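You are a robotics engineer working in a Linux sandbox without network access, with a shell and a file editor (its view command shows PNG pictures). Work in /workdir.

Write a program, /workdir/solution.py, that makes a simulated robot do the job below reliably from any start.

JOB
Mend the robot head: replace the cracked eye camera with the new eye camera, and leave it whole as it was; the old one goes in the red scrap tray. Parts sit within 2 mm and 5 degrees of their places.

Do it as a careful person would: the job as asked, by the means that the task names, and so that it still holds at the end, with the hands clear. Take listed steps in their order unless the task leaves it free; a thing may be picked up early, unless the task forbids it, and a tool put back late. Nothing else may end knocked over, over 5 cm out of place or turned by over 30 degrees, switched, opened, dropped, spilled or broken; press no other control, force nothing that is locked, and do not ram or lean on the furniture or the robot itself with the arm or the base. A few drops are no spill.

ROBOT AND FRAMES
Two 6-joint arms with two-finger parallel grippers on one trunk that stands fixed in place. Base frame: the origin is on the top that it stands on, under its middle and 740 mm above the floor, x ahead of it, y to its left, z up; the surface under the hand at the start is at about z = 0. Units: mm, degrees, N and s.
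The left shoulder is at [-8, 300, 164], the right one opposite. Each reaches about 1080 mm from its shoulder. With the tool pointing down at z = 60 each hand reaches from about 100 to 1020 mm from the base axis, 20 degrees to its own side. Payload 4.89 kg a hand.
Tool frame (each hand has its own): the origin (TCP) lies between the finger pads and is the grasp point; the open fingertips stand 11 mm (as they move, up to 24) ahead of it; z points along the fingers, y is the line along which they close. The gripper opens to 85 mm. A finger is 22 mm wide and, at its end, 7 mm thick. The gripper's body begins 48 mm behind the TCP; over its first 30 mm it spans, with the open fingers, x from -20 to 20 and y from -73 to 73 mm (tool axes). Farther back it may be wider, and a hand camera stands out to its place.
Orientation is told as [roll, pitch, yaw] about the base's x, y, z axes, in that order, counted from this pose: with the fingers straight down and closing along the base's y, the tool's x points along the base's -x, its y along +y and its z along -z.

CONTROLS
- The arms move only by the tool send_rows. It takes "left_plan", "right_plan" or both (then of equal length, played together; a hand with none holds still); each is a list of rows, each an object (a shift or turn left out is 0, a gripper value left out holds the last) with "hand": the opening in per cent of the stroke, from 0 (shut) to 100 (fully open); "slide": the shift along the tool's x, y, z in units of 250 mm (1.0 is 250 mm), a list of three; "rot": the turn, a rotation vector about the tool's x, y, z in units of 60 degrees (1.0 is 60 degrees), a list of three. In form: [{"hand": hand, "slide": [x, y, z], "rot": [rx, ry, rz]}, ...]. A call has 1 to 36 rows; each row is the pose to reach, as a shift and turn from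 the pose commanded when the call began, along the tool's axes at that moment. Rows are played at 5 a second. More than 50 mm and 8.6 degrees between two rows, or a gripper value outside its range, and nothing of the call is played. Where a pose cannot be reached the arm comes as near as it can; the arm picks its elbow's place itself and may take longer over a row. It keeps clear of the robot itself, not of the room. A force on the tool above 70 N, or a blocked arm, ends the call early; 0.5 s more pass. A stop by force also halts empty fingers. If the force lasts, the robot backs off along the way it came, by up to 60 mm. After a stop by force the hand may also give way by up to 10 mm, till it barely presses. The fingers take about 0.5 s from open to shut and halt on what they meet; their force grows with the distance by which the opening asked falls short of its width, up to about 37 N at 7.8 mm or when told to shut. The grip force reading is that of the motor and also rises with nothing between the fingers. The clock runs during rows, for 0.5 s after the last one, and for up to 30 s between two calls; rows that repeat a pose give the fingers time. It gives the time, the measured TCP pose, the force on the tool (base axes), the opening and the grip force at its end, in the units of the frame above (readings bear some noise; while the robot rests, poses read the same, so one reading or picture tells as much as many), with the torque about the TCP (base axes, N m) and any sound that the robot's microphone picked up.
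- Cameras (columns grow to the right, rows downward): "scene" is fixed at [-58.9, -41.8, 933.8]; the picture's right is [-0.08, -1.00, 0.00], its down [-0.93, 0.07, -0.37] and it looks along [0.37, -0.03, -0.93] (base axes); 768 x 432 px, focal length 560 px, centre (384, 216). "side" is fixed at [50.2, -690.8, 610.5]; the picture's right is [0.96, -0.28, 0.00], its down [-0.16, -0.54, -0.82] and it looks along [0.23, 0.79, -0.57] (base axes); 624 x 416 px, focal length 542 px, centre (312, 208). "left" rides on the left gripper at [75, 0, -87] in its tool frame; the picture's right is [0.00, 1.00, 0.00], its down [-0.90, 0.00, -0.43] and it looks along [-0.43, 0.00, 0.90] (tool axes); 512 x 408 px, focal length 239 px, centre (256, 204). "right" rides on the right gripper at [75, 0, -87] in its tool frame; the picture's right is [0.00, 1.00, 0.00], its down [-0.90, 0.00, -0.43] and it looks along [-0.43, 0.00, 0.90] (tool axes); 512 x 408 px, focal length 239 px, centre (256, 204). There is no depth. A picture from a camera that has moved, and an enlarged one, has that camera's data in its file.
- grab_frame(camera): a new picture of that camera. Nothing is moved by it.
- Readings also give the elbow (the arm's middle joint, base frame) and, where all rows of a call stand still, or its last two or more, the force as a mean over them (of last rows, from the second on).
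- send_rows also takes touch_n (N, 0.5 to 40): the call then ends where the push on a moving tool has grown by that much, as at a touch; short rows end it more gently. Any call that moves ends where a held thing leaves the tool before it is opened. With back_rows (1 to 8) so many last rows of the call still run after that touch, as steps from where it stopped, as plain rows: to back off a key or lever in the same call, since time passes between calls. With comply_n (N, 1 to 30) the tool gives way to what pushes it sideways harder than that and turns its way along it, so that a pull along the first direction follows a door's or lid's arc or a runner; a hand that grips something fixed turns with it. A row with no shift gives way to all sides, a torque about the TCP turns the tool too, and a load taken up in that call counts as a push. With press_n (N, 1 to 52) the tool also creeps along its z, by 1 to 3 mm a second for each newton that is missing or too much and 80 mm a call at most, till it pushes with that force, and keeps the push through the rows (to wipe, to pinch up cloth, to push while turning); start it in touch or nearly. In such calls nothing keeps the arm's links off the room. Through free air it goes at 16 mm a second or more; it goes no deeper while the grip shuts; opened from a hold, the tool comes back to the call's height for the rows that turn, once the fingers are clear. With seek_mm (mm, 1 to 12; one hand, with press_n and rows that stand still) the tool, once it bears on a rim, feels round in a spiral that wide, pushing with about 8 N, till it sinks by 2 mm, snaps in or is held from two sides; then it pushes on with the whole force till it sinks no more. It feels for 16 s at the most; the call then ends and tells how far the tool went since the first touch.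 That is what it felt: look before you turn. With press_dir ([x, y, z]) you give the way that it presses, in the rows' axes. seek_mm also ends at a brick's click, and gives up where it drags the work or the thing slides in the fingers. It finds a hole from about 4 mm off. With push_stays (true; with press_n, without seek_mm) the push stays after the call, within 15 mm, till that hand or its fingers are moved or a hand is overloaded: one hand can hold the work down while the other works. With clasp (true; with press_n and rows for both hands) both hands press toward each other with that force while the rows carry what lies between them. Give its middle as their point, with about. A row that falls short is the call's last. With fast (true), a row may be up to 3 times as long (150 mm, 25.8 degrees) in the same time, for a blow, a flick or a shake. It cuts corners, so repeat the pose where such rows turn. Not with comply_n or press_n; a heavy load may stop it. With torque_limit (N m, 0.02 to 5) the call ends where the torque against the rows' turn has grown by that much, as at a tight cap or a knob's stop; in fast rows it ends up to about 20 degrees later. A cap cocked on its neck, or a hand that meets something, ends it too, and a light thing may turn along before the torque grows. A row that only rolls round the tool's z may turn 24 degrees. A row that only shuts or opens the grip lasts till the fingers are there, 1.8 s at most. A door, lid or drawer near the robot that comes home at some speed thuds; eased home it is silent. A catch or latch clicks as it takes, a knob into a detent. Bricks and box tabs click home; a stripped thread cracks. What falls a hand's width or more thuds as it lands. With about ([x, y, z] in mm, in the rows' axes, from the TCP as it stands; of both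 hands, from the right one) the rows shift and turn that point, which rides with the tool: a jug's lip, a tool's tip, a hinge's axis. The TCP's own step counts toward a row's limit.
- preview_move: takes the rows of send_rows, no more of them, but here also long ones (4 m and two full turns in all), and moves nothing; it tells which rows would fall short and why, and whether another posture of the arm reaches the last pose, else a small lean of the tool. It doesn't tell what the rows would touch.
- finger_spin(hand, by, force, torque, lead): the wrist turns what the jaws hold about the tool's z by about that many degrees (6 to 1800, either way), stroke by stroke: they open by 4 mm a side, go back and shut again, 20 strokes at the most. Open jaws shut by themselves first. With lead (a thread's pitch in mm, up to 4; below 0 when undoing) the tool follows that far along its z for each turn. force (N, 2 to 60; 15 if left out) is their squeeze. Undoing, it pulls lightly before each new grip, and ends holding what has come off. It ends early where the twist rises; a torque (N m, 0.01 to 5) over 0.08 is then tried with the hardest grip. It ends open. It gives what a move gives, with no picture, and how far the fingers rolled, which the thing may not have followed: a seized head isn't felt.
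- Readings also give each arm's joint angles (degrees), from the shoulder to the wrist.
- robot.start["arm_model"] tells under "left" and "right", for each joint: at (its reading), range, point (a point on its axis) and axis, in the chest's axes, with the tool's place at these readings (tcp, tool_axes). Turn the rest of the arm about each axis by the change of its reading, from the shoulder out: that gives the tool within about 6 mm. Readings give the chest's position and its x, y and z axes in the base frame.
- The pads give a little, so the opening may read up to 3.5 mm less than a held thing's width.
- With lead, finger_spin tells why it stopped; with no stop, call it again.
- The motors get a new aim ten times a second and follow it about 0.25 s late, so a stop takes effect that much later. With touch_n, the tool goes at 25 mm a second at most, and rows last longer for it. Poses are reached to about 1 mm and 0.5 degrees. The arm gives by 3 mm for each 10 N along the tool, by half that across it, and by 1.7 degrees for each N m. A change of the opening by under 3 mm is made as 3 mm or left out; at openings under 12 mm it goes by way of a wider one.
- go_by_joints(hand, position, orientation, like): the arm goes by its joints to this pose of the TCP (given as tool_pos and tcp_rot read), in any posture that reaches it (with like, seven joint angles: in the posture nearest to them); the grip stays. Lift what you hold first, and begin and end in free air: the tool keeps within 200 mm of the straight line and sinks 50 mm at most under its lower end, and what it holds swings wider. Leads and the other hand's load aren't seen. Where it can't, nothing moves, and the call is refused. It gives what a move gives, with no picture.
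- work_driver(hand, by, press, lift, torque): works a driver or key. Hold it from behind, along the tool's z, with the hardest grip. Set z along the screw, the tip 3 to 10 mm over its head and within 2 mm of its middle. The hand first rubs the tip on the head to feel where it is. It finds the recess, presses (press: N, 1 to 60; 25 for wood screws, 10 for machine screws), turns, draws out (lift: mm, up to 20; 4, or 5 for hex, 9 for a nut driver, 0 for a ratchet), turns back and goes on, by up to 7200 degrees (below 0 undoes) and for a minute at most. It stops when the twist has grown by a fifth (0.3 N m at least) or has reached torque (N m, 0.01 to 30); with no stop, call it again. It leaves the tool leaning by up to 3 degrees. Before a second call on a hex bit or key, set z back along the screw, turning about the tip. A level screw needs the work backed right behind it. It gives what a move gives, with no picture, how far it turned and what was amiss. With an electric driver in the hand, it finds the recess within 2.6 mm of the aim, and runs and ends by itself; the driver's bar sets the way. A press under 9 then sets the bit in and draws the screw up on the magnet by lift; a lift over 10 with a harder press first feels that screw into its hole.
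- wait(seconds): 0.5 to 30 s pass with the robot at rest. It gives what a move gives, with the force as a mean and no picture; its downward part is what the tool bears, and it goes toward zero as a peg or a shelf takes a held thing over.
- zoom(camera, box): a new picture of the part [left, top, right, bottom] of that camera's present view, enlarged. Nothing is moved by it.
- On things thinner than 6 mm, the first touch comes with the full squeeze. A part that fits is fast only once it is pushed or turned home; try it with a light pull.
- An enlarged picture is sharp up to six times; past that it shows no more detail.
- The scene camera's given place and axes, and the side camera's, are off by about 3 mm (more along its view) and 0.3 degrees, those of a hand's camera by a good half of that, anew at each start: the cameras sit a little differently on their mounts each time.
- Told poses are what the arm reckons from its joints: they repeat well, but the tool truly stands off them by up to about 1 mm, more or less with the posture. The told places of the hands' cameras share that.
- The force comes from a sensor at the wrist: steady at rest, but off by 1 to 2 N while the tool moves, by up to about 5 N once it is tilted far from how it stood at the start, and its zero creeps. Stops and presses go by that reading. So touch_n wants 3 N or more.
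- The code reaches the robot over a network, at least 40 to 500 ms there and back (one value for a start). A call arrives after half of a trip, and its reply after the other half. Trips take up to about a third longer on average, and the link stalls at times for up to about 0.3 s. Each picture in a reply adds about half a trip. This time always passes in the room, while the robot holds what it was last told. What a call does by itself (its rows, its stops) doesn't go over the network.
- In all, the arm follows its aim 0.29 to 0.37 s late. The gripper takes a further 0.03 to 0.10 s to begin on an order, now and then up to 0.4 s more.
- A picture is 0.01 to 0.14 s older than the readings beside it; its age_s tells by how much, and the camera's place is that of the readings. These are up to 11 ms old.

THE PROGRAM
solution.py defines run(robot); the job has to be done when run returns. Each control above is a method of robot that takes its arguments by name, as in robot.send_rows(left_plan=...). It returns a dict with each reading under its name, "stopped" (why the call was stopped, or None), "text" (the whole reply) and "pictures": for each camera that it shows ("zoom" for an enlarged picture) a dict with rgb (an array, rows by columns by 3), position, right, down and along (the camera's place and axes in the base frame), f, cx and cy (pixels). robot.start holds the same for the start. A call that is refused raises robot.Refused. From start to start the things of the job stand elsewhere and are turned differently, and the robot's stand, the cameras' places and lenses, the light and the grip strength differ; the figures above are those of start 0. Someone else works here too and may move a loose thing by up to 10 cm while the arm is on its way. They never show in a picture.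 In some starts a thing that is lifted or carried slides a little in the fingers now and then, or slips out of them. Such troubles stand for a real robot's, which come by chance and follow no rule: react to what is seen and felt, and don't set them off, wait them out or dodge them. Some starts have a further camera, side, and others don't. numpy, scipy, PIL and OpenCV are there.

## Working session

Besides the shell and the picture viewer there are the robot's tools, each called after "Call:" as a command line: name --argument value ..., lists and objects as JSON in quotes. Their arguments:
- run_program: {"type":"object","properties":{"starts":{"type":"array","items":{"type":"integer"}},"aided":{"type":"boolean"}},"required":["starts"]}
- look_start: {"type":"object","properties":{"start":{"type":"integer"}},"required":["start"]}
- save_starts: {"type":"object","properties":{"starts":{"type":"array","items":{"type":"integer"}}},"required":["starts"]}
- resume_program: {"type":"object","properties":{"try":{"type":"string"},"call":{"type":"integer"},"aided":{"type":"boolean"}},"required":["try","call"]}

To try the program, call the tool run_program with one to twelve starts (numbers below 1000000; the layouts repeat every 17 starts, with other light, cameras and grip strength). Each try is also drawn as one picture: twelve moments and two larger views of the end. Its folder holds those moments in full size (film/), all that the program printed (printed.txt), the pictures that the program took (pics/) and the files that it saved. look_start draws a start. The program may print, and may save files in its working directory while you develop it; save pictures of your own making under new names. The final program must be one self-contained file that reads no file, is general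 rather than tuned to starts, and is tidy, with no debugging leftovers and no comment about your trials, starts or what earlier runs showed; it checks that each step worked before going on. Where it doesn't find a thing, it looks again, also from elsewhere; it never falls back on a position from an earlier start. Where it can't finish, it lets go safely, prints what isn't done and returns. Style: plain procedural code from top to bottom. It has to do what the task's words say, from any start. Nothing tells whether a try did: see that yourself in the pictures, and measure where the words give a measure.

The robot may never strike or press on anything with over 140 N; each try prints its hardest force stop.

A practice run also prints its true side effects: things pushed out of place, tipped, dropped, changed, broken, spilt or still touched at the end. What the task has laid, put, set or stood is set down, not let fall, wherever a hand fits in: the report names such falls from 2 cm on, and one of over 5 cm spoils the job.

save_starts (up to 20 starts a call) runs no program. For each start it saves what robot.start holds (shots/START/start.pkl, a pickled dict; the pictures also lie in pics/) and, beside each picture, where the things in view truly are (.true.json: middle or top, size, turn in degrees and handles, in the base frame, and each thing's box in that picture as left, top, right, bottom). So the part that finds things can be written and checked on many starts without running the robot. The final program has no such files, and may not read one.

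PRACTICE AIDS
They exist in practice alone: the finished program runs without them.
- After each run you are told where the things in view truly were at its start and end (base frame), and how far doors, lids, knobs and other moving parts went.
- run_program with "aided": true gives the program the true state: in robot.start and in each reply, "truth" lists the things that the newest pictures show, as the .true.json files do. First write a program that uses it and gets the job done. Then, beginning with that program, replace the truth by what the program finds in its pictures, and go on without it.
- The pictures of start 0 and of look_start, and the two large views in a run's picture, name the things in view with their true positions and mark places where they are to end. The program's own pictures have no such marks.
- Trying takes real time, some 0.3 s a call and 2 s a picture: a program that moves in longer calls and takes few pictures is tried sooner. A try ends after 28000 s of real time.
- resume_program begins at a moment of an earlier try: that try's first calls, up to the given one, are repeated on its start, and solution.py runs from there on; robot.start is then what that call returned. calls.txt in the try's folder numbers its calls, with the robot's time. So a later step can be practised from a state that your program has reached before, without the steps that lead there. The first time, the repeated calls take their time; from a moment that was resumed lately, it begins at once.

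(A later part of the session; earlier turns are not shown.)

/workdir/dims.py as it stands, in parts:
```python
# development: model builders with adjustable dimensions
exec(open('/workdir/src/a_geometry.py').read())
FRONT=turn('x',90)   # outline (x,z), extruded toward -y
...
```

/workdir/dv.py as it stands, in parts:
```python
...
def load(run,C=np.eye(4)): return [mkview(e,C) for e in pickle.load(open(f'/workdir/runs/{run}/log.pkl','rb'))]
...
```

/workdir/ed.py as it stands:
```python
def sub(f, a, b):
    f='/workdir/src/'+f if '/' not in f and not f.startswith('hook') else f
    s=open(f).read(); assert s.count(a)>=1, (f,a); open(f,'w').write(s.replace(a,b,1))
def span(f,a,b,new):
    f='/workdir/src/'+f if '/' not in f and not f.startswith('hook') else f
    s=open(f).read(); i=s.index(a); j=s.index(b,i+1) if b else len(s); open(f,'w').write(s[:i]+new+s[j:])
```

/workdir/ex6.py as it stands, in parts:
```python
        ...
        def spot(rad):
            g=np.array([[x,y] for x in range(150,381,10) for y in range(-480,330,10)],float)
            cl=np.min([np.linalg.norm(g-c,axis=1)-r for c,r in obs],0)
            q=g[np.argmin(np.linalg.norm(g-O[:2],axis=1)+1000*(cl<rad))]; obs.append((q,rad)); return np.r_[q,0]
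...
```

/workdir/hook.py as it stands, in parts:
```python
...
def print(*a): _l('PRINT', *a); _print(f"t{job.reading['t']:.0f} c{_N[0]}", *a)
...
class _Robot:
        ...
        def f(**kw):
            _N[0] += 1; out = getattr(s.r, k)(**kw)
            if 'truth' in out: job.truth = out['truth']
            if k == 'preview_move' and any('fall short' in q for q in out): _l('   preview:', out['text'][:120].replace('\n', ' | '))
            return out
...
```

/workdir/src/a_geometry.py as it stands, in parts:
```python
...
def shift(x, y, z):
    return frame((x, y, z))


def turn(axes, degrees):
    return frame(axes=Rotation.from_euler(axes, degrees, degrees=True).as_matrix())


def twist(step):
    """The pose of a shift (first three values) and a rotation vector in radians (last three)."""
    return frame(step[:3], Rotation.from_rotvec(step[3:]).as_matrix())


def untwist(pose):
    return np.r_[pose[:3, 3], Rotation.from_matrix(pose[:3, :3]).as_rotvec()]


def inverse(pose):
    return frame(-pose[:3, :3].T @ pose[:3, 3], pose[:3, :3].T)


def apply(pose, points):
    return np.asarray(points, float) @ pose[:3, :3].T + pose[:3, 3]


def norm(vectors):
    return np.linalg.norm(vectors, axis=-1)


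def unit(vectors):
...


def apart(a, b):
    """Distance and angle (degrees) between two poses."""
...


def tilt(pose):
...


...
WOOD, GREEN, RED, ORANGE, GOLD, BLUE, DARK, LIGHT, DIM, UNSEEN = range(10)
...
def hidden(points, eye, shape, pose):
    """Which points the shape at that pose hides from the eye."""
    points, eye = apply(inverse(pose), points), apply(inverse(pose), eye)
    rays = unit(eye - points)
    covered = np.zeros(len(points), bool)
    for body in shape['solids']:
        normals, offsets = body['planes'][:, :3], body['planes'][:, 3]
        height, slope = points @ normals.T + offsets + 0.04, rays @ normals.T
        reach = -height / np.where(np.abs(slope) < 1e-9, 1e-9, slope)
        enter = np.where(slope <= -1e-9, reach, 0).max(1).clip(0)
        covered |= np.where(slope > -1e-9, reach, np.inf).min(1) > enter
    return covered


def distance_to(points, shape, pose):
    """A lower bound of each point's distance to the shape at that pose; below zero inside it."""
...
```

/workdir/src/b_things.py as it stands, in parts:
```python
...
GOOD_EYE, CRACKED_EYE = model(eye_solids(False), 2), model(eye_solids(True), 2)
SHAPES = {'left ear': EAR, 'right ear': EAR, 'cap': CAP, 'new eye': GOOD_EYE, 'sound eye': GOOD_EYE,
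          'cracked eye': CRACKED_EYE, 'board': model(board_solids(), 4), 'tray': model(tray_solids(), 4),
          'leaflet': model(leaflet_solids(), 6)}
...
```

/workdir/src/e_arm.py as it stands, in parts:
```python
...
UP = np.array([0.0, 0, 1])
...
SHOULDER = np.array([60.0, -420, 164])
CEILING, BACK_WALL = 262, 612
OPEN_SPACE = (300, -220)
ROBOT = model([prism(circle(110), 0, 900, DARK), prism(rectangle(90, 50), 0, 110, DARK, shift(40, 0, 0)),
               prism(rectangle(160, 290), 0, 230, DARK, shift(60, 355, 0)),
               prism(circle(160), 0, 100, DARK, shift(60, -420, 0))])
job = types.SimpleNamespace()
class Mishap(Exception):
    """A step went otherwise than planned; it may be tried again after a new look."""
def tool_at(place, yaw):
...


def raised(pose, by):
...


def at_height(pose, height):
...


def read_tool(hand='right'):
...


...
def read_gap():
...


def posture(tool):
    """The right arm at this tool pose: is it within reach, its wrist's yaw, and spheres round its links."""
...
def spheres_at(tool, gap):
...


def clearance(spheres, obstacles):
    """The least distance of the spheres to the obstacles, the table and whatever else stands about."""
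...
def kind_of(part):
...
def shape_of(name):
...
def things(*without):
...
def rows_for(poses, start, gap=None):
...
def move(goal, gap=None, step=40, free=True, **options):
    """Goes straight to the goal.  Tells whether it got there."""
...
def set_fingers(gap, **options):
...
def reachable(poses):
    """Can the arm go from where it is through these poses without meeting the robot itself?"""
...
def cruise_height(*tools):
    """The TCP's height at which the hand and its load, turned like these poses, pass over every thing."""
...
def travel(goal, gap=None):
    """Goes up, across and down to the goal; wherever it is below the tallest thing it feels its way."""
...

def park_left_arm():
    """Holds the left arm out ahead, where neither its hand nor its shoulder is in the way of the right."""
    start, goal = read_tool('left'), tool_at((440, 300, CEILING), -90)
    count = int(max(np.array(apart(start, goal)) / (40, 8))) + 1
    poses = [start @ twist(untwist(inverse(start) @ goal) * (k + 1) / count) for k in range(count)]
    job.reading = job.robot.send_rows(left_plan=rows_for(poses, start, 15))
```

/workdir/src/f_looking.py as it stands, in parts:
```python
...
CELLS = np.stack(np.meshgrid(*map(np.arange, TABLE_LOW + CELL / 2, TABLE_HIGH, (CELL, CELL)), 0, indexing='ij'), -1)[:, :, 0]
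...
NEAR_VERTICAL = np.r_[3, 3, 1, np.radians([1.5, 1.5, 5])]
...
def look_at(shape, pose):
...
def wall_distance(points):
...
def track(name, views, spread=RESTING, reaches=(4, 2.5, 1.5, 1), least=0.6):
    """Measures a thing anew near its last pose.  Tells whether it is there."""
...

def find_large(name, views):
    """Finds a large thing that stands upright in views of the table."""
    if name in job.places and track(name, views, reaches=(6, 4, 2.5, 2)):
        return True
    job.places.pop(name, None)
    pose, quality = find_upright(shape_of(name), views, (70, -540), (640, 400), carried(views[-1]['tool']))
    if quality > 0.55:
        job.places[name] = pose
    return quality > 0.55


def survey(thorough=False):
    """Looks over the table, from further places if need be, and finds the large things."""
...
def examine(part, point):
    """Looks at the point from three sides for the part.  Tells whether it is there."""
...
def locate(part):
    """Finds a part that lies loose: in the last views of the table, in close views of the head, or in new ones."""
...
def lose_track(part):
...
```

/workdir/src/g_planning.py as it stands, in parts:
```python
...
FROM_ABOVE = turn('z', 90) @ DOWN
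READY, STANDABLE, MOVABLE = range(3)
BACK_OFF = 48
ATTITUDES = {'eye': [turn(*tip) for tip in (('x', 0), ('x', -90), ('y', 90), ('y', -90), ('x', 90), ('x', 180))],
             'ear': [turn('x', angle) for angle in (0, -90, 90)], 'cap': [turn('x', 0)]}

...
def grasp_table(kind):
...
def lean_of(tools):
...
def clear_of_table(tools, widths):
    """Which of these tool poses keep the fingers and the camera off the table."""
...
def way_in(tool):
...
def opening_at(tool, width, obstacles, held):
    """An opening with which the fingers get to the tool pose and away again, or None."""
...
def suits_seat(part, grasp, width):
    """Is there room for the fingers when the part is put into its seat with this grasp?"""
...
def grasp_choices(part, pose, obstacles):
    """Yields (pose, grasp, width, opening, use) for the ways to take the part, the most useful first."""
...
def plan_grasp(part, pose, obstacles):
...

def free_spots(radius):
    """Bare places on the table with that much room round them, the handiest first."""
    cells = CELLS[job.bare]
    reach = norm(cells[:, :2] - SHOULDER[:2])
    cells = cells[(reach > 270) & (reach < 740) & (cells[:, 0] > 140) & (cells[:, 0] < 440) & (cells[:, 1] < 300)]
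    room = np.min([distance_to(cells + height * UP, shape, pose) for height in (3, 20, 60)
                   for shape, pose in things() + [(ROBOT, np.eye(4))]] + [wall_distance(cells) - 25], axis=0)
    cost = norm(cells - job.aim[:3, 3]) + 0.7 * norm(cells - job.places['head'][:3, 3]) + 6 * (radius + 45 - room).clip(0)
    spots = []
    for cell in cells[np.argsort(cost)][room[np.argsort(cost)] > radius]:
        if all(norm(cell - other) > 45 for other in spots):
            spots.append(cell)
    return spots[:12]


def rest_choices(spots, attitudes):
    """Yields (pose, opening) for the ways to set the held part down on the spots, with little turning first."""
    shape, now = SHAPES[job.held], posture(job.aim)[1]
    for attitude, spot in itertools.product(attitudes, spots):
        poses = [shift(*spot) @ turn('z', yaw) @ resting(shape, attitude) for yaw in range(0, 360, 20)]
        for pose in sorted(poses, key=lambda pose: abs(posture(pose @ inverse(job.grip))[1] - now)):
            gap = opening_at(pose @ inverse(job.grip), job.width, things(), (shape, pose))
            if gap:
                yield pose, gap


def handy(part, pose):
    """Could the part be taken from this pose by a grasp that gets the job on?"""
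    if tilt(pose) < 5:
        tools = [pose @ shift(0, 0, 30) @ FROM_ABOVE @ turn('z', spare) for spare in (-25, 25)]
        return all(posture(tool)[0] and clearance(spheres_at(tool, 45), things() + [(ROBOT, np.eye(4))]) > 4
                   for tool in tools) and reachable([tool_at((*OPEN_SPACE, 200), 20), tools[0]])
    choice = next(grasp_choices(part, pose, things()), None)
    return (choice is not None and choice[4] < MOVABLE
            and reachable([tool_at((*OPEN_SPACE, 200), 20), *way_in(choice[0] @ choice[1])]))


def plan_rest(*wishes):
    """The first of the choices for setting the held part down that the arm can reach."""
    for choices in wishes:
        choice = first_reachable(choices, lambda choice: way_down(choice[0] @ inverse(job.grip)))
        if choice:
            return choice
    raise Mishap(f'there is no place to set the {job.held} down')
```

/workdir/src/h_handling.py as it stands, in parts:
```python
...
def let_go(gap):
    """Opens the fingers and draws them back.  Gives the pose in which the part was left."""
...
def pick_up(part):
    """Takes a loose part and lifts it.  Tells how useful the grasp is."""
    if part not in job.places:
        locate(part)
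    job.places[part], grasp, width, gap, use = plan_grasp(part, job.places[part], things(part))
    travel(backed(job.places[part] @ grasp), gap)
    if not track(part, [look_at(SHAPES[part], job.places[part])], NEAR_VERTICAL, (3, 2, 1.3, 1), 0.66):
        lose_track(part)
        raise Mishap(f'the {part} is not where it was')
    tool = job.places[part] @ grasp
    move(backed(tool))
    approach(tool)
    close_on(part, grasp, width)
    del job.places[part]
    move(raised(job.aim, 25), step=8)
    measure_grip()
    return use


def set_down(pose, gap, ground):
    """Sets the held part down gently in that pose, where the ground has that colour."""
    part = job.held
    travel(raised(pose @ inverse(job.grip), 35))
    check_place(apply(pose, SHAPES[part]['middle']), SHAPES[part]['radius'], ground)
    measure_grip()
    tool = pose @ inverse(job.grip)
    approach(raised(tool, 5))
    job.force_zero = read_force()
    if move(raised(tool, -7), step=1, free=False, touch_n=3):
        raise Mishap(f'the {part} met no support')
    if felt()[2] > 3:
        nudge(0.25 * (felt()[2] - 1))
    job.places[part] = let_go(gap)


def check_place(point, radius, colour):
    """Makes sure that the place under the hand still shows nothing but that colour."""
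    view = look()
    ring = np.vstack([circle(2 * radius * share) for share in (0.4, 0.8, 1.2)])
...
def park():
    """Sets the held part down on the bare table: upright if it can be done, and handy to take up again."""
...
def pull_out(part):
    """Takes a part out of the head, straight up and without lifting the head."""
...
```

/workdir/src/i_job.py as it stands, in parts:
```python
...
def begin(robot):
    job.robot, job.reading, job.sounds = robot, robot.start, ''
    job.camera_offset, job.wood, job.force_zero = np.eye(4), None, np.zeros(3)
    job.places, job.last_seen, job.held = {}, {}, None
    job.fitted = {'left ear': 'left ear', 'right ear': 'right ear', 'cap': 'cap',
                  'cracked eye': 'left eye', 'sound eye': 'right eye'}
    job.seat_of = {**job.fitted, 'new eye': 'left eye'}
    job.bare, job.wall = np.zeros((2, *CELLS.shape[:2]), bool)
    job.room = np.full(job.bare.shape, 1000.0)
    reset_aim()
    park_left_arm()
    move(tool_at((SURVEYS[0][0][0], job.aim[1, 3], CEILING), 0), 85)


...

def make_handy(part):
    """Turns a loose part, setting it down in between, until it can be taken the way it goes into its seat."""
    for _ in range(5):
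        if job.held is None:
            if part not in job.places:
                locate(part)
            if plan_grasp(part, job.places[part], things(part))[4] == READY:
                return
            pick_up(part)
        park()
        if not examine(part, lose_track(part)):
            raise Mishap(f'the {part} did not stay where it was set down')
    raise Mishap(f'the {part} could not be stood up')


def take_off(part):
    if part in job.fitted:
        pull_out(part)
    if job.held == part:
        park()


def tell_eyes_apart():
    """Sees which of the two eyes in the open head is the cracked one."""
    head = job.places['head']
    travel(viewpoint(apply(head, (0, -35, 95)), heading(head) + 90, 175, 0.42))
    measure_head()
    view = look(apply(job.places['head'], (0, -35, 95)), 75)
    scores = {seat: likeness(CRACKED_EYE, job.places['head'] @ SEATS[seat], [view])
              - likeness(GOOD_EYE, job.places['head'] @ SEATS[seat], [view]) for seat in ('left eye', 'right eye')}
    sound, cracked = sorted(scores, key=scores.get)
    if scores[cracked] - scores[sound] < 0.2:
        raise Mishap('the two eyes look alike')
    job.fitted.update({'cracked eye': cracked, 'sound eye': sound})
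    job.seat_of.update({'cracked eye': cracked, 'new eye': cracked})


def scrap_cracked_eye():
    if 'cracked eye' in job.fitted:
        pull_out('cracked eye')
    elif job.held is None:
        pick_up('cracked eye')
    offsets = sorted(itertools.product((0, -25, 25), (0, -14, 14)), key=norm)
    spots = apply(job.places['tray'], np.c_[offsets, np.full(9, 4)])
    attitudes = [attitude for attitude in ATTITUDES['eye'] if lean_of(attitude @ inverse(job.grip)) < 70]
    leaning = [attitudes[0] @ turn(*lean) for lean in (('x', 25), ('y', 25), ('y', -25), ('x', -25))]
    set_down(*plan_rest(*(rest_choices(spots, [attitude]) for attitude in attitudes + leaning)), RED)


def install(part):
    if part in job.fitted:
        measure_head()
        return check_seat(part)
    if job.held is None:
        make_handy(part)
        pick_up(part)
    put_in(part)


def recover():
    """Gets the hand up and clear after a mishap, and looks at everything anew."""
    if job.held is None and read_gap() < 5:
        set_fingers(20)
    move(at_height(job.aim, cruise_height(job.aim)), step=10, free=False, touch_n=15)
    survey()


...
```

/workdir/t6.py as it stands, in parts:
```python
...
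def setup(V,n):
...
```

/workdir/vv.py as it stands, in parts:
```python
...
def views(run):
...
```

View /workdir/m1.png

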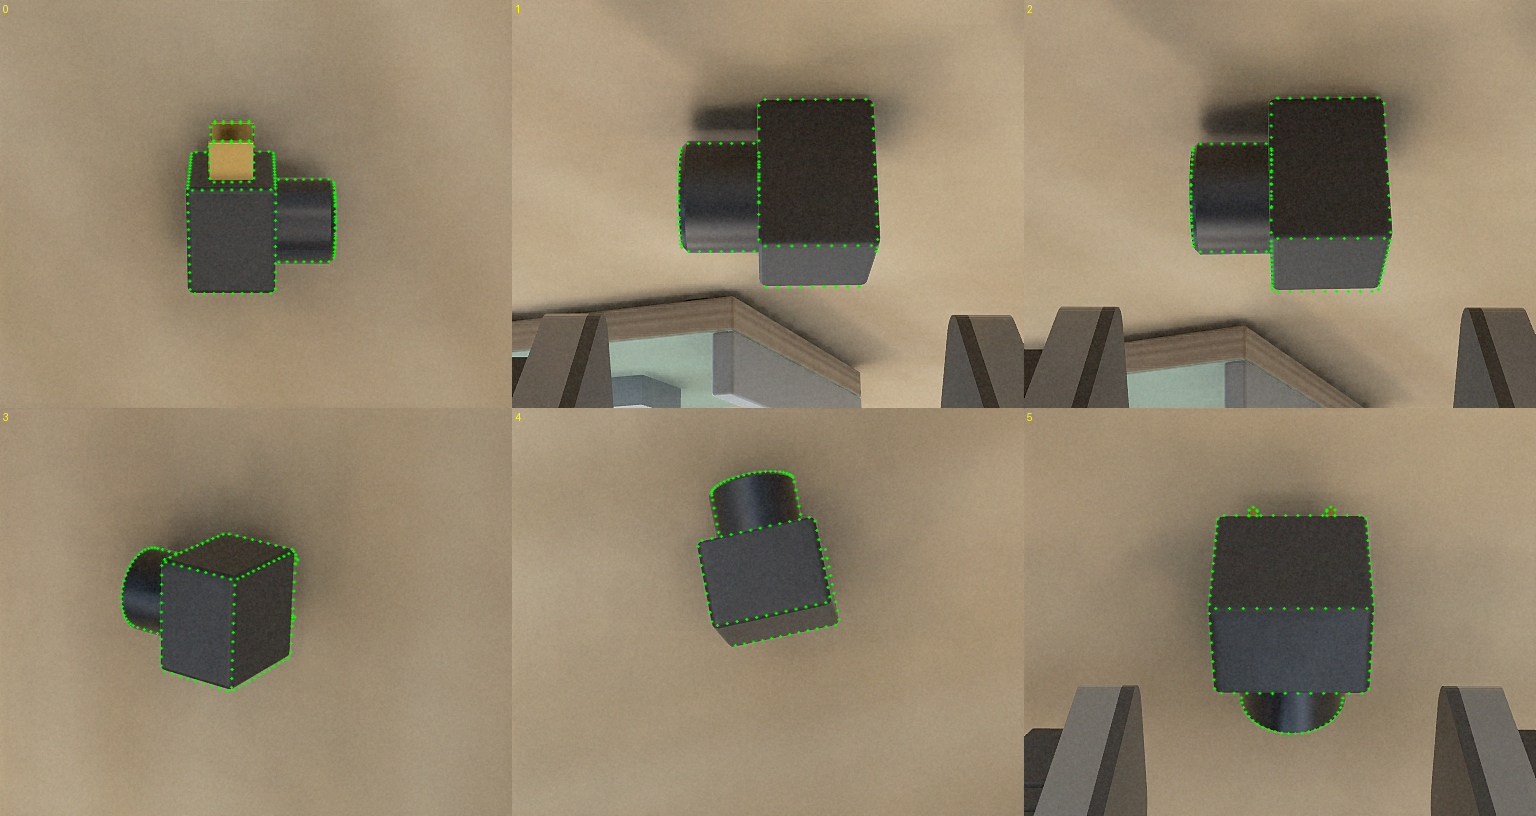

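```bash
cd /workdir && for s in 0 1 7 9 14 16; do echo == $s; grep -n -m1 -B3 "hardest press" runs/015_start$s/log.txt | cut -c1-260; grep "hardest press" runs/015_start$s/log.txt | tail -1 | sed 's/.*hardest/hardest/' | cut -c1-100; done
```

```text
== 0
1:[5 c2]    play n5   to 265.0 -284.6 262.0 0.0 0.0 0.0 err 0.4 0.5 0.0 0.0d F 0.4 -0.2 0.2 T 0.03 0.06 -0.01 gap 85.2/85 0.0N hardest press of base, trunk or arm so far: 47 N stops so far: 1
hardest press of base, trunk or arm so far: 47 N stops so far: 1
== 1
== 7
== 9
== 14
== 16
```

```bash
cd /workdir && head -5 runs/015_start0/calls.txt | cut -c1-600; ls runs/015_start0 runs/015_start0/film; python3 - <<'E'
import pickle
for s in range(17):
    d=pickle.load(open(f'shots/{s}/start.pkl','rb'))
    print(s,d['left_tool_pos'],d['right_tool_pos'],d['left_tcp_rot'],d['right_tcp_rot'],d['left_elbow'], list(d['pictures']))
E
```

```text
1 2.8 s send_rows
2 4.6 s send_rows
3 4.8 s preview_move
4 4.9 s preview_move
5 6.2 s send_rows
runs/015_start0:
calls.txt
film
film.png
log.txt
pics
printed.txt
solution.py
views.pkl

runs/015_start0/film:
00_0s.png
01_51s.png
02_92s.png
03_149s.png
04_237s.png
05_329s.png
06_514s.png
07_671s.png
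08_826s.png
09_1020s.png
10_1192s.png
11_1422s.png
0 [378.9, 85.0, 398.1] [380.4, -284.6, 327.8] [0.0, 0.0, 0.0] [0.0, 0.0, 0.0] [15.8, 437.0, 587.0] ['scene', 'right', 'left', 'side']
1 [340.6, 187.4, 342.6] [384.3, -56.1, 268.2] [0.0, -0.1, 0.0] [0.0, 0.0, 0.0] [-87.1, 461.1, 561.0] ['scene', 'right', 'left', 'side']
2 [356.3, 156.3, 290.9] [438.3, -182.8, 268.3] [0.1, 0.2, 0.2] [0.0, 0.0, -0.1] [-50.0, 457.1, 572.8] ['scene', 'right', 'left', 'side']
3 [372.4, 108.4, 371.9] [338.1, -191.9, 393.0] [0.0, 0.0, -0.1] [0.1, 0.0, 0.0] [-6.1, 446.0, 582.9] ['scene', 'right', 'left', 'side']
4 [525.9, 196.0, 267.9] [344.1, -181.0, 334.4] [0.0, 0.0, 0.0] [0.1, -0.1, -0.1] [73.9, 410.1, 588.9] ['scene', 'right', 'left', 'side']
5 [388.8, 18.8, 268.5] [322.4, -216.8, 351.1] [0.0, -0.1, 0.1] [0.0, 0.0, -0.1] [68.9, 405.1, 588.9] ['scene', 'right', 'left', 'side']
6 [307.6, 237.2, 352.2] [381.4, -73.8, 268.1] [0.0, 0.0, 0.0] [0.0, 0.0, 0.0] [-147.9, 452.1, 533.0] ['scene', 'right', 'left', 'side']
7 [425.8, 210.1, 268.0] [371.8, -110.4, 268.4] [0.0, 0.0, 0.0] [0.1, 0.0, 0.1] [-25.0, 430.0, 579.9] ['scene', 'right', 'left', 'side']
8 [368.0, 125.2, 307.3] [366.5, -128.5, 306.7] [0.0, 0.0, 0.0] [0.0, 0.0, -0.1] [-21.0, 450.9, 580.1] ['scene', 'right', 'left', 'side']
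9 [357.8, 151.2, 268.4] [411.2, -235.7, 268.0] [0.0, 0.0, 0.0] [0.0, 0.0, 0.2] [-42.9, 455.0, 575.1] ['scene', 'right', 'left', 'side']
10 [387.1, 32.9, 268.0] [321.8, -216.9, 315.7] [0.0, 0.0, 0.0] [0.1, -0.1, 0.1] [59.9, 411.1, 588.8] ['scene', 'right', 'left', 'side']
11 [377.6, 89.4, 338.1] [332.6, -202.1, 378.8] [0.0, 0.1, 0.0] [0.0, -0.1, 0.0] [10.0, 440.1, 586.0] ['scene', 'right', 'left', 'side']
12 [416.7, 227.6, 268.6] [373.6, -105.2, 267.9] [0.0, -0.1, -0.1] [0.0, 0.0, 0.0] [-44.0, 428.8, 576.1] ['scene', 'right', 'left', 'side']
13 [458.1, 123.9, 268.7] [316.8, -224.9, 295.5] [-0.1, 0.0, 0.0] [0.0, 0.1, 0.0] [51.0, 415.9, 588.9] ['scene', 'right', 'left', 'side']
14 [642.7, 225.4, 268.4] [322.2, -217.0, 356.1] [0.0, 0.0, 0.0] [0.0, 0.0, 0.0] [171.0, 402.2, 574.1] ['scene', 'right', 'left', 'side']
15 [387.0, 38.4, 267.7] [327.6, -343.3, 384.2] [0.0, 0.0, 0.1] [0.0, -0.1, 0.0] [56.9, 414.1, 588.7] ['scene', 'right', 'left', 'side']
16 [380.5, 76.3, 389.2] [376.8, -288.2, 346.8] [0.0, 0.0, 0.1] [0.0, 0.0, 0.0] [23.1, 433.9, 586.9] ['scene', 'right', 'left', 'side']
```

View /workdir/runs/015_start0/film.png

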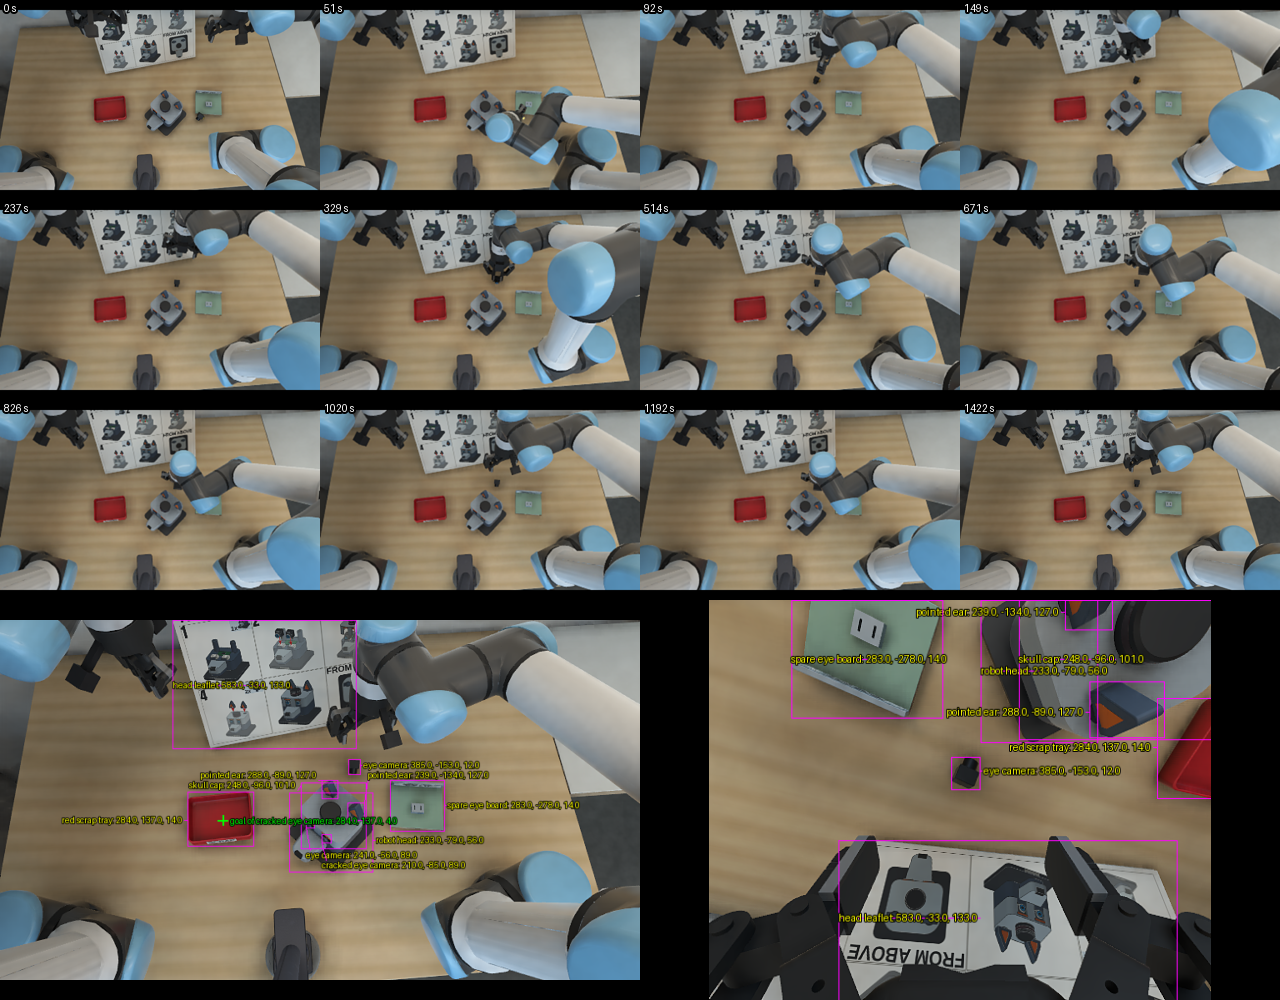

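```bash
cd /workdir && cat > t7.py <<'E'
from t6 import *
V=views('015_start0'); setup(V,31)
pose=job.places['new eye']; print(untwist(pose))
grasps,widths,cover,aside,fs=grasp_table('eye')
import collections; C=collections.Counter()
for k in np.flatnonzero(fs):
    t=pose@grasps[k]
    if not clear_of_table(t[None],widths[k:k+1])[0]: C['table']+=1; continue
    bad=[n for n,p in job.places.items() if n!='new eye' and opening_at(t,widths[k],[(shape_of(n),p)],(GOOD_EYE,pose)) is None]
    C[(round(float(lean_of(t))/5)*5,tuple(bad),suits_seat('new eye',grasps[k],widths[k]))]+=1
for k,v in sorted(C.items(),key=str): print(k,v)
E
python3 t7.py; grep -v '   play' runs/015_start14/log.txt | grep -v preview | sed -n 10,80p | cut -c1-150
```

```text
[ 387.64 -152.77   18.09    0.46   -0.45   -1.57]
table 24
(10, ('head',), False) 5
(10, ('head',), True) 5
(15, ('head',), False) 5
(15, ('head',), True) 5
(20, ('head',), False) 3
(20, ('head',), True) 7
(25, ('head',), False) 3
(25, ('head',), True) 7
(30, ('head',), False) 3
(30, ('head',), True) 7
(35, ('head',), True) 8
(40, ('head',), False) 2
(40, ('head',), True) 7
(45, ('head',), False) 2
(45, ('head',), True) 7
(50, ('head',), False) 2
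(50, ('head',), True) 6
[34 c30] > locate new eye
[34 c30]   stray ['193.9 -352.0 20.4 s0.56', '357.6 -65.1 122.7 s0.20', '334.0 -12.0 122.7 s0.20', '445.0 -175.0 11.0 s0.16', '485.0 135.0 11.0 s0.11'
[34 c30] > examine new eye
[49 c42]   fit board views [7, 8, 9] q 0.81 -> 217.3 -329.5 -0.4 0.4 -0.4 -71.9 moved 0.8 0.2
[49 c42]   fit new eye views [7, 8, 9] q 0.90 -> 191.5 -358.8 22.8 34.7 -89.5 34.2 moved 0.8 3.7
[49 c42]   fit new eye views [7, 8, 9] q 0.91 -> 191.5 -358.8 22.8 33.8 -89.5 35.0 moved 0.0 0.0
[49 c49]   grasp new eye use 2 width 30 gap 41 in part 16.6 -6.0 -9.6 180.0 60.0 180.0 lean 30
[49 c49] > pick_up new eye
[49 c56]   grasp new eye use 2 width 30 gap 41 in part 16.6 -6.0 -9.6 180.0 60.0 180.0 lean 30
[69 c61]   fit new eye views [10] q 0.95 -> 191.5 -359.0 23.4 16.2 -89.5 52.6 moved 0.7 0.2
[79 c66]   fit new eye views [11] q 0.95 -> 191.8 -359.5 48.7 34.2 -89.6 34.6 moved 0.8 0.3
[79 c66]   grip 16.7 -5.8 -10.3 -179.5 60.0 -179.5
[79 c68] > set_down
[86 c72] PRINT Trouble: the new eye slipped out of the fingers.
[86 c72] > recover
[92 c73] > survey
[104 c85]   fit head views [12, 13, 14] q 0.79 -> 311.9 -60.1 -0.0 0.0 -0.0 -70.1 moved 0.4 0.2
[104 c85]   fit tray views [12, 13, 14] q 0.77 -> 195.9 123.8 -1.0 -0.5 0.7 105.3 moved 0.3 0.1
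[104 c85]   fit board views [12, 13, 14] q 0.85 -> 217.7 -329.4 -0.7 0.4 -0.5 -72.0 moved 0.5 0.1
[104 c85]   fit leaflet views [12, 13, 14] q 0.86 -> 537.4 -72.3 3.3 -0.6 0.2 -81.6 moved 3.8 0.6
[104 c85] > make_handy new eye
[104 c85] > locate new eye
[104 c85]   stray ['275.0 -515.0 11.0 s0.47', '334.4 -11.7 122.7 s0.20', '355.6 -67.3 122.7 s0.18', '445.0 -175.0 11.0 s0.13']
[104 c85] > examine new eye
[121 c103]   fit new eye views [15, 16, 17] q 0.88 -> 269.6 -528.2 12.4 -121.6 89.4 76.2 moved 1.7 5.1
[121 c103]   fit new eye views [15, 16, 17] q 0.88 -> 269.6 -528.2 12.4 -122.1 89.4 75.7 moved 0.0 0.0
[121 c112]   grasp new eye use 2 width 30 gap 41 in part -16.9 -6.0 -3.0 180.0 -80.0 180.0 lean 10
[121 c112] > pick_up new eye
[121 c121]   grasp new eye use 2 width 30 gap 41 in part -16.9 -6.0 -3.0 180.0 -80.0 180.0 lean 10
[146 c127]   fit new eye views [18] q 0.88 -> 269.4 -527.8 12.1 -13.8 88.9 -176.3 moved 0.6 1.4
[155 c132]   fit new eye views [19] q 0.82 -> 268.1 -527.6 36.9 -159.2 89.6 38.3 moved 1.3 1.5
[155 c132]   grip -17.0 -5.6 -4.7 -179.5 -78.6 179.3
[155 c136] > set_down
[163 c141]   fit new eye views [21] q 0.86 -> 330.5 -480.4 46.1 87.7 89.5 -12.7 moved 0.4 0.3
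[163 c141]   grip -17.3 -5.6 -4.9 -179.1 -78.8 178.7
[174 c145] > examine new eye
[188 c158]   fit new eye views [22, 23, 24] q 0.89 -> 331.4 -479.6 12.2 91.0 89.8 -8.9 moved 0.6 3.2
[188 c158]   fit new eye views [22, 23, 24] q 0.89 -> 331.4 -479.6 12.2 89.6 89.7 -10.2 moved 0.0 0.1
[188 c159]   grasp new eye use 1 width 30 gap 41 in part -16.3 -6.0 10.7 0.0 -45.0 0.0 lean 45
[188 c159] > pick_up new eye
[188 c160]   grasp new eye use 1 width 30 gap 41 in part -16.3 -6.0 10.7 0.0 -45.0 0.0 lean 45
[205 c165]   fit new eye views [25] q -0.47 -> 330.7 -479.3 12.2 87.0 89.7 -12.9 moved 0.8 0.0
[205 c165] PRINT Trouble: the new eye is not where it was.
[205 c165] > recover
[212 c166] > survey
[226 c179]   fit head views [26, 27, 28] q 0.78 -> 312.2 -60.2 -0.1 0.1 0.0 -70.0 moved 0.3 0.1
[226 c179]   fit tray views [26, 27, 28] q 0.78 -> 195.9 124.0 -1.3 -0.5 0.6 105.3 moved 0.3 0.1
[226 c179]   fit board views [26, 27, 28] q 0.84 -> 217.7 -329.7 -1.0 0.4 -0.4 -72.0 moved 0.4 0.0
[226 c179]   fit leaflet views [26, 27, 28] q 0.84 -> 537.7 -72.5 2.9 -0.7 0.1 -81.7 moved 0.5 0.1
[226 c179] > make_handy new eye
[226 c179] > locate new eye
[226 c179]   stray ['335.0 -525.0 11.0 s0.47', '334.5 -11.8 122.6 s0.19', '350.4 -66.1 122.6 s0.18', '445.0 -175.0 11.0 s0.14']
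[226 c179] > examine new eye
[245 c192]   fit new eye views [29, 30, 31] q 0.92 -> 333.9 -536.7 12.0 80.5 89.2 -18.7 moved 0.2 4.5
[245 c192]   fit new eye views [29, 30, 31] q 0.92 -> 333.9 -536.7 12.0 75.3 89.1 -23.9 moved 0.0 0.1
[245 c193]   grasp new eye use 1 width 30 gap 41 in part -16.3 -6.0 10.7 0.0 -45.0 0.0 lean 45
[245 c193] > pick_up new eye
[245 c194]   grasp new eye use 1 width 30 gap 41 in part -16.3 -6.0 10.7 0.0 -45.0 0.0 lean 45
[257 c198]   fit new eye views [32] q 0.86 -> 333.6 -537.2 12.7 155.5 89.0 56.1 moved 0.9 1.2
[266 c203]   fit new eye views [33] q 0.91 -> 333.7 -535.8 34.1 175.6 85.2 76.3 moved 3.2 3.7
[266 c203]   grip -20.1 -5.8 10.3 0.2 -48.7 -0.2
[266 c205] > set_down
[274 c210]   fit new eye views [35] q 0.94 -> 331.8 -495.8 54.2 0.2 -0.3 -100.0 moved 0.7 0.3
[274 c210]   grip -19.4 -5.6 10.5 0.1 -48.5 -0.4
[285 c214] > examine new eye
[299 c227]   fit new eye views [36, 37, 38] q 0.86 -> 332.2 -495.7 19.6 0.7 0.5 -99.9 moved 1.1 82.5
[299 c227]   fit new eye views [36, 37, 38] q 0.86 -> 332.2 -495.7 19.6 0.7 0.5 -99.9 moved 0.0 0.0
[299 c228]   grasp new eye use 0 width 24 gap 35 in part 0.0 0.0 15.1 0.0 0.0 90.0 lean 1
[299 c228] > pull_out left ear
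[299 c229]   grasp left ear use 0 width 30 gap 41 in part 0.0 0.0 25.1 0.0 0.0 90.0 lean 0
[307 c232]   fit head views [39] q 0.85 -> 311.8 -60.6 0.0 0.1 0.1 -69.8 moved 0.6 0.2
```

```bash
cd /workdir && cat ed.py && python3 - <<'E'
from ed import *
sub('a_geometry','''    rays = unit(eye - points)
    covered''','''    rays, length = unit(eye - points), norm(eye - points)
    covered''')
sub('a_geometry','''np.inf).min(1) > enter''','''length[:, None]).min(1).clip(None, length) > enter''')
span('e_arm','def park_left_arm','\0','''def park_left_arm():
    """Lowers the left hand and holds it out ahead, where neither it nor its shoulder is in the way of the right."""
    start = read_tool('left')
    corners, poses = [start, raised(start, CEILING - start[2, 3]), tool_at((440, 300, CEILING), -90)], []
    for a, b in zip(corners, corners[1:]):
        count = int(max(np.array(apart(a, b)) / (35, 8))) + 1
        poses += [a @ twist(untwist(inverse(a) @ b) * (k + 1) / count) for k in range(count)] + [b]
    job.reading = job.robot.send_rows(left_plan=rows_for(poses, start) + rows_for([poses[-1]], start, 15))


''') if False else None
E
```

```text
def sub(f, a, b):
    f='/workdir/src/'+f if '/' not in f and not f.startswith('hook') else f
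    s=open(f).read(); assert s.count(a)>=1, (f,a); open(f,'w').write(s.replace(a,b,1))
def span(f,a,b,new):
    f='/workdir/src/'+f if '/' not in f and not f.startswith('hook') else f
    s=open(f).read(); i=s.index(a); j=s.index(b,i+1) if b else len(s); open(f,'w').write(s[:i]+new+s[j:])Traceback (most recent call last):
  File "<stdin>", line 2, in <module>
  File "/workdir/ed.py", line 3, in sub
    s=open(f).read(); assert s.count(a)>=1, (f,a); open(f,'w').write(s.replace(a,b,1))
      ~~~~^^^
FileNotFoundError: [Errno 2] No such file or directory: '/workdir/src/a_geometry'
```

```bash
cd /workdir && python3 - <<'E'
from ed import *
sub('a_geometry.py','''    rays = unit(eye - points)
    covered''','''    rays, length = unit(eye - points), norm(eye - points)
    covered''')
sub('a_geometry.py','''np.inf).min(1) > enter''','''np.inf).min(1).clip(None, length) > enter''')
span('e_arm.py','def park_left_arm',None,'''def park_left_arm():
    """Lowers the left hand and holds it out ahead, where neither it nor its shoulder is in the way of the right."""
    start = read_tool('left')
    corners, poses = [start, raised(start, CEILING - start[2, 3]), tool_at((440, 300, CEILING), -90)], []
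    for a, b in zip(corners, corners[1:]):
        count = int(max(np.array(apart(a, b)) / (35, 8))) + 1
        poses += [a @ twist(untwist(inverse(a) @ b) * (k + 1) / count) for k in range(count)] + [b]
    job.reading = job.robot.send_rows(left_plan=rows_for(poses, start) + rows_for(poses[-1:], start, 15))


''')
sub('g_planning.py','''BACK_OFF = 48
''','''BACK_OFF = 48
NODDING = shift(0, -13, -1) @ turn('x', 32.5)  # An eye that stands on its blades may tip onto the rim of its lens.
''')
span('g_planning.py','def handy','def plan_rest','''def can_take(part, pose, use):
    """Could the part be taken from this pose with a grasp that is at least that useful?"""
    choice = next(grasp_choices(part, pose, things()), None)
    return (choice is not None and choice[4] <= use
            and reachable([tool_at((*OPEN_SPACE, 200), 20), *way_in(choice[0] @ choice[1])]))


def handy(part, pose):
    """Would the job get on if the part lay in this pose?"""
    if tilt(pose) > 5:
        return can_take(part, pose, STANDABLE)
    tools = [pose @ shift(0, 0, 30) @ FROM_ABOVE @ turn('z', spare) for spare in (-25, 25)]
    roomy = all(posture(tool)[0] and clearance(spheres_at(tool, 45), things() + [(ROBOT, np.eye(4))]) > 4
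                for tool in tools)
    return (roomy and reachable([tool_at((*OPEN_SPACE, 200), 20), tools[0]])
            and (kind_of(part) != 'eye' or can_take(part, pose @ NODDING, READY)))


''')
span('g_planning.py','def free_spots','def rest_choices','''def free_spots(radius):
    """Bare places on the table with that much room round them: near, roomy and so far unused ones first."""
    cells = CELLS[job.bare]
    reach = norm(cells[:, :2] - SHOULDER[:2])
    cells = cells[(reach > 270) & (reach < 740) & (cells[:, 0] > 140) & (cells[:, 0] < 440) & (cells[:, 1] < 300)]
    room = np.min([distance_to(cells + height * UP, shape, pose) for height in (3, 20, 60)
                   for shape, pose in things() + [(ROBOT, np.eye(4))]] + [wall_distance(cells) - 25], axis=0)
    cost = norm(cells - job.aim[:3, 3]) + 0.7 * norm(cells - job.places['head'][:3, 3])
    cost += 6 * (radius + 45 - room).clip(0) + (160 - wall_distance(cells)).clip(0)
    cost += 60 * sum(norm(cells[:, :2] - spot[:2]) < 45 for spot in job.used_spots)
    spots = []
    for cell in cells[np.argsort(cost)][room[np.argsort(cost)] > radius]:
        if all(norm(cell - other) > 45 for other in spots):
            spots.append(cell)
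    return spots[:12]


''')
sub('h_handling.py','''    job.places[part] = let_go(gap)

''','''    job.places[part] = let_go(gap)
    job.used_spots.append(pose[:3, 3])
    if not (track_part(part, 0.82) or examine(part, lose_track(part))):
        raise Mishap(f'the {part} did not stay where it was set down')

''')
sub('h_handling.py','''    if not track(part, [look_at(SHAPES[part], job.places[part])], NEAR_VERTICAL, (3, 2, 1.3, 1), 0.66):
''','''    if not track_part(part, 0.66):
''')
sub('f_looking.py','''def find_large(''','''def track_part(part, least):
    return track(part, [look_at(SHAPES[part], job.places[part])], NEAR_VERTICAL, (3, 2, 1.3, 1), least)


def find_large(''')
sub('i_job.py','''    job.places, job.last_seen, job.held = {}, {}, None
''','''    job.places, job.last_seen, job.used_spots, job.held = {}, {}, [], None
''')
span('i_job.py','def make_handy','def tell_eyes','''def make_handy(part):
    """Turns a loose part, setting it down in between, until it can be taken the way it goes into its seat."""
    for _ in range(5):
        if job.held is None:
            if part not in job.places:
                locate(part)
            if plan_grasp(part, job.places[part], things(part))[4] == READY:
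                return
            pick_up(part)
        park()
    raise Mishap(f'the {part} could not be stood up')


def take_off(part):
    """Takes a part off the head and leaves it on the table, clear of the other things."""
    if part in job.fitted:
        pull_out(part)
    elif job.held is None:
        if part not in job.places:
            locate(part)
        skin = apply(job.places[part], SHAPES[part]['skin'])
        if min(distance_to(skin, *thing).min() for thing in things(part)) > 20:
            return
        pick_up(part)
    park()


''')
span('i_job.py','def scrap_cracked_eye','def install','''def in_tray(part):
    middle = apply(inverse(job.places['tray']) @ job.places[part], SHAPES[part]['middle'])
    return np.all(np.abs(middle) < (52, 37, 27))


def scrap_cracked_eye():
    part = 'cracked eye'
    if part in job.fitted:
        pull_out(part)
    elif job.held is None:
        job.places.pop(part, None)
        locate(part)
        if in_tray(part):
            return
        pick_up(part)
    offsets = sorted(itertools.product((0, -25, 25), (0, -14, 14)), key=norm)
    spots = apply(job.places['tray'], np.c_[offsets, np.full(9, 4)])
    attitudes = [attitude for attitude in ATTITUDES['eye'] if lean_of(attitude @ inverse(job.grip)) < 70]
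    leaning = [attitudes[0] @ turn(*lean) for lean in (('x', 25), ('y', 25), ('y', -25), ('x', -25))]
    set_down(*plan_rest(*(rest_choices(spots, [attitude]) for attitude in attitudes + leaning)), RED)
    if not in_tray(part):
        raise Mishap('the cracked eye is not in the tray')


''')
span('i_job.py','def recover',None,'''def lift_hand():
    move(at_height(job.aim, cruise_height(job.aim)), step=10, free=False, touch_n=15)


def recover():
    """Gets the hand up and clear after a mishap, and looks at everything anew."""
    if job.held is None and read_gap() < 5:
        set_fingers(20)
    lift_hand()
    survey()


def keep_trying(step, *parts, tries=8):
    """Does a step, after each mishap anew.  Tells whether it got done."""
    for attempt in range(tries):
        try:
            if attempt:
                recover()
            step(*parts)
            return True
        except (Mishap, job.robot.Refused) as mishap:
            print(f'Trouble: {mishap}.')
    return False


def put_down_here():
    """Lowers what the hand holds onto whatever lies under it, and lets go."""
    move(raised(job.aim, -job.aim[2, 3]), free=False, touch_n=4)
    let_go(job.width + 8)


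def withdraw():
    """Leaves nothing in the hand, and the hand well above the table."""
    if job.held and not keep_trying(park, tries=1) and job.held:
        keep_trying(put_down_here, tries=1)
    lift_hand()
    travel(tool_at((280, -250, CEILING), 0), 85)


STEPS = [('find the head and the tray', take_stock),
         ('stand the new eye up', make_handy, 'new eye'),
         ('take the left ear off', take_off, 'left ear'),
         ('take the right ear off', take_off, 'right ear'),
         ('take the cap off', take_off, 'cap'),
         ('find out which eye is cracked', tell_eyes_apart),
         ('put the cracked eye in the tray', scrap_cracked_eye),
         ('plug the new eye in', install, 'new eye'),
         ('put the cap on', install, 'cap'),
         ('put the right ear on', install, 'right ear'),
         ('put the left ear on', install, 'left ear')]


def run(robot):
    begin(robot)
    for number, (_, step, *parts) in enumerate(STEPS):
        if not keep_trying(step, *parts):
            print('Not done:', '; '.join(words for words, *_ in STEPS[number:]) + '.')
            break
    else:
        print('The head is mended and the cracked eye is in the tray.')
    keep_trying(withdraw, tries=1)
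''')
E
cat >> hook.py <<'E'

STEPS = [(w, globals()[f.__name__], *p) for w, f, *p in STEPS]
E
python3 build.py && python3 -c "import solution" && rm -f log.txt; tail -3 hook.py
```

```text
1684 lines
    finally: _pk.dump(_VIEWS, open('views.pkl', 'wb')); _print(f'calls {_N[0]} views {len(_VIEWS)} real {_tm.time() - _T0:.0f}s')

STEPS = [(w, globals()[f.__name__], *p) for w, f, *p in STEPS]
```

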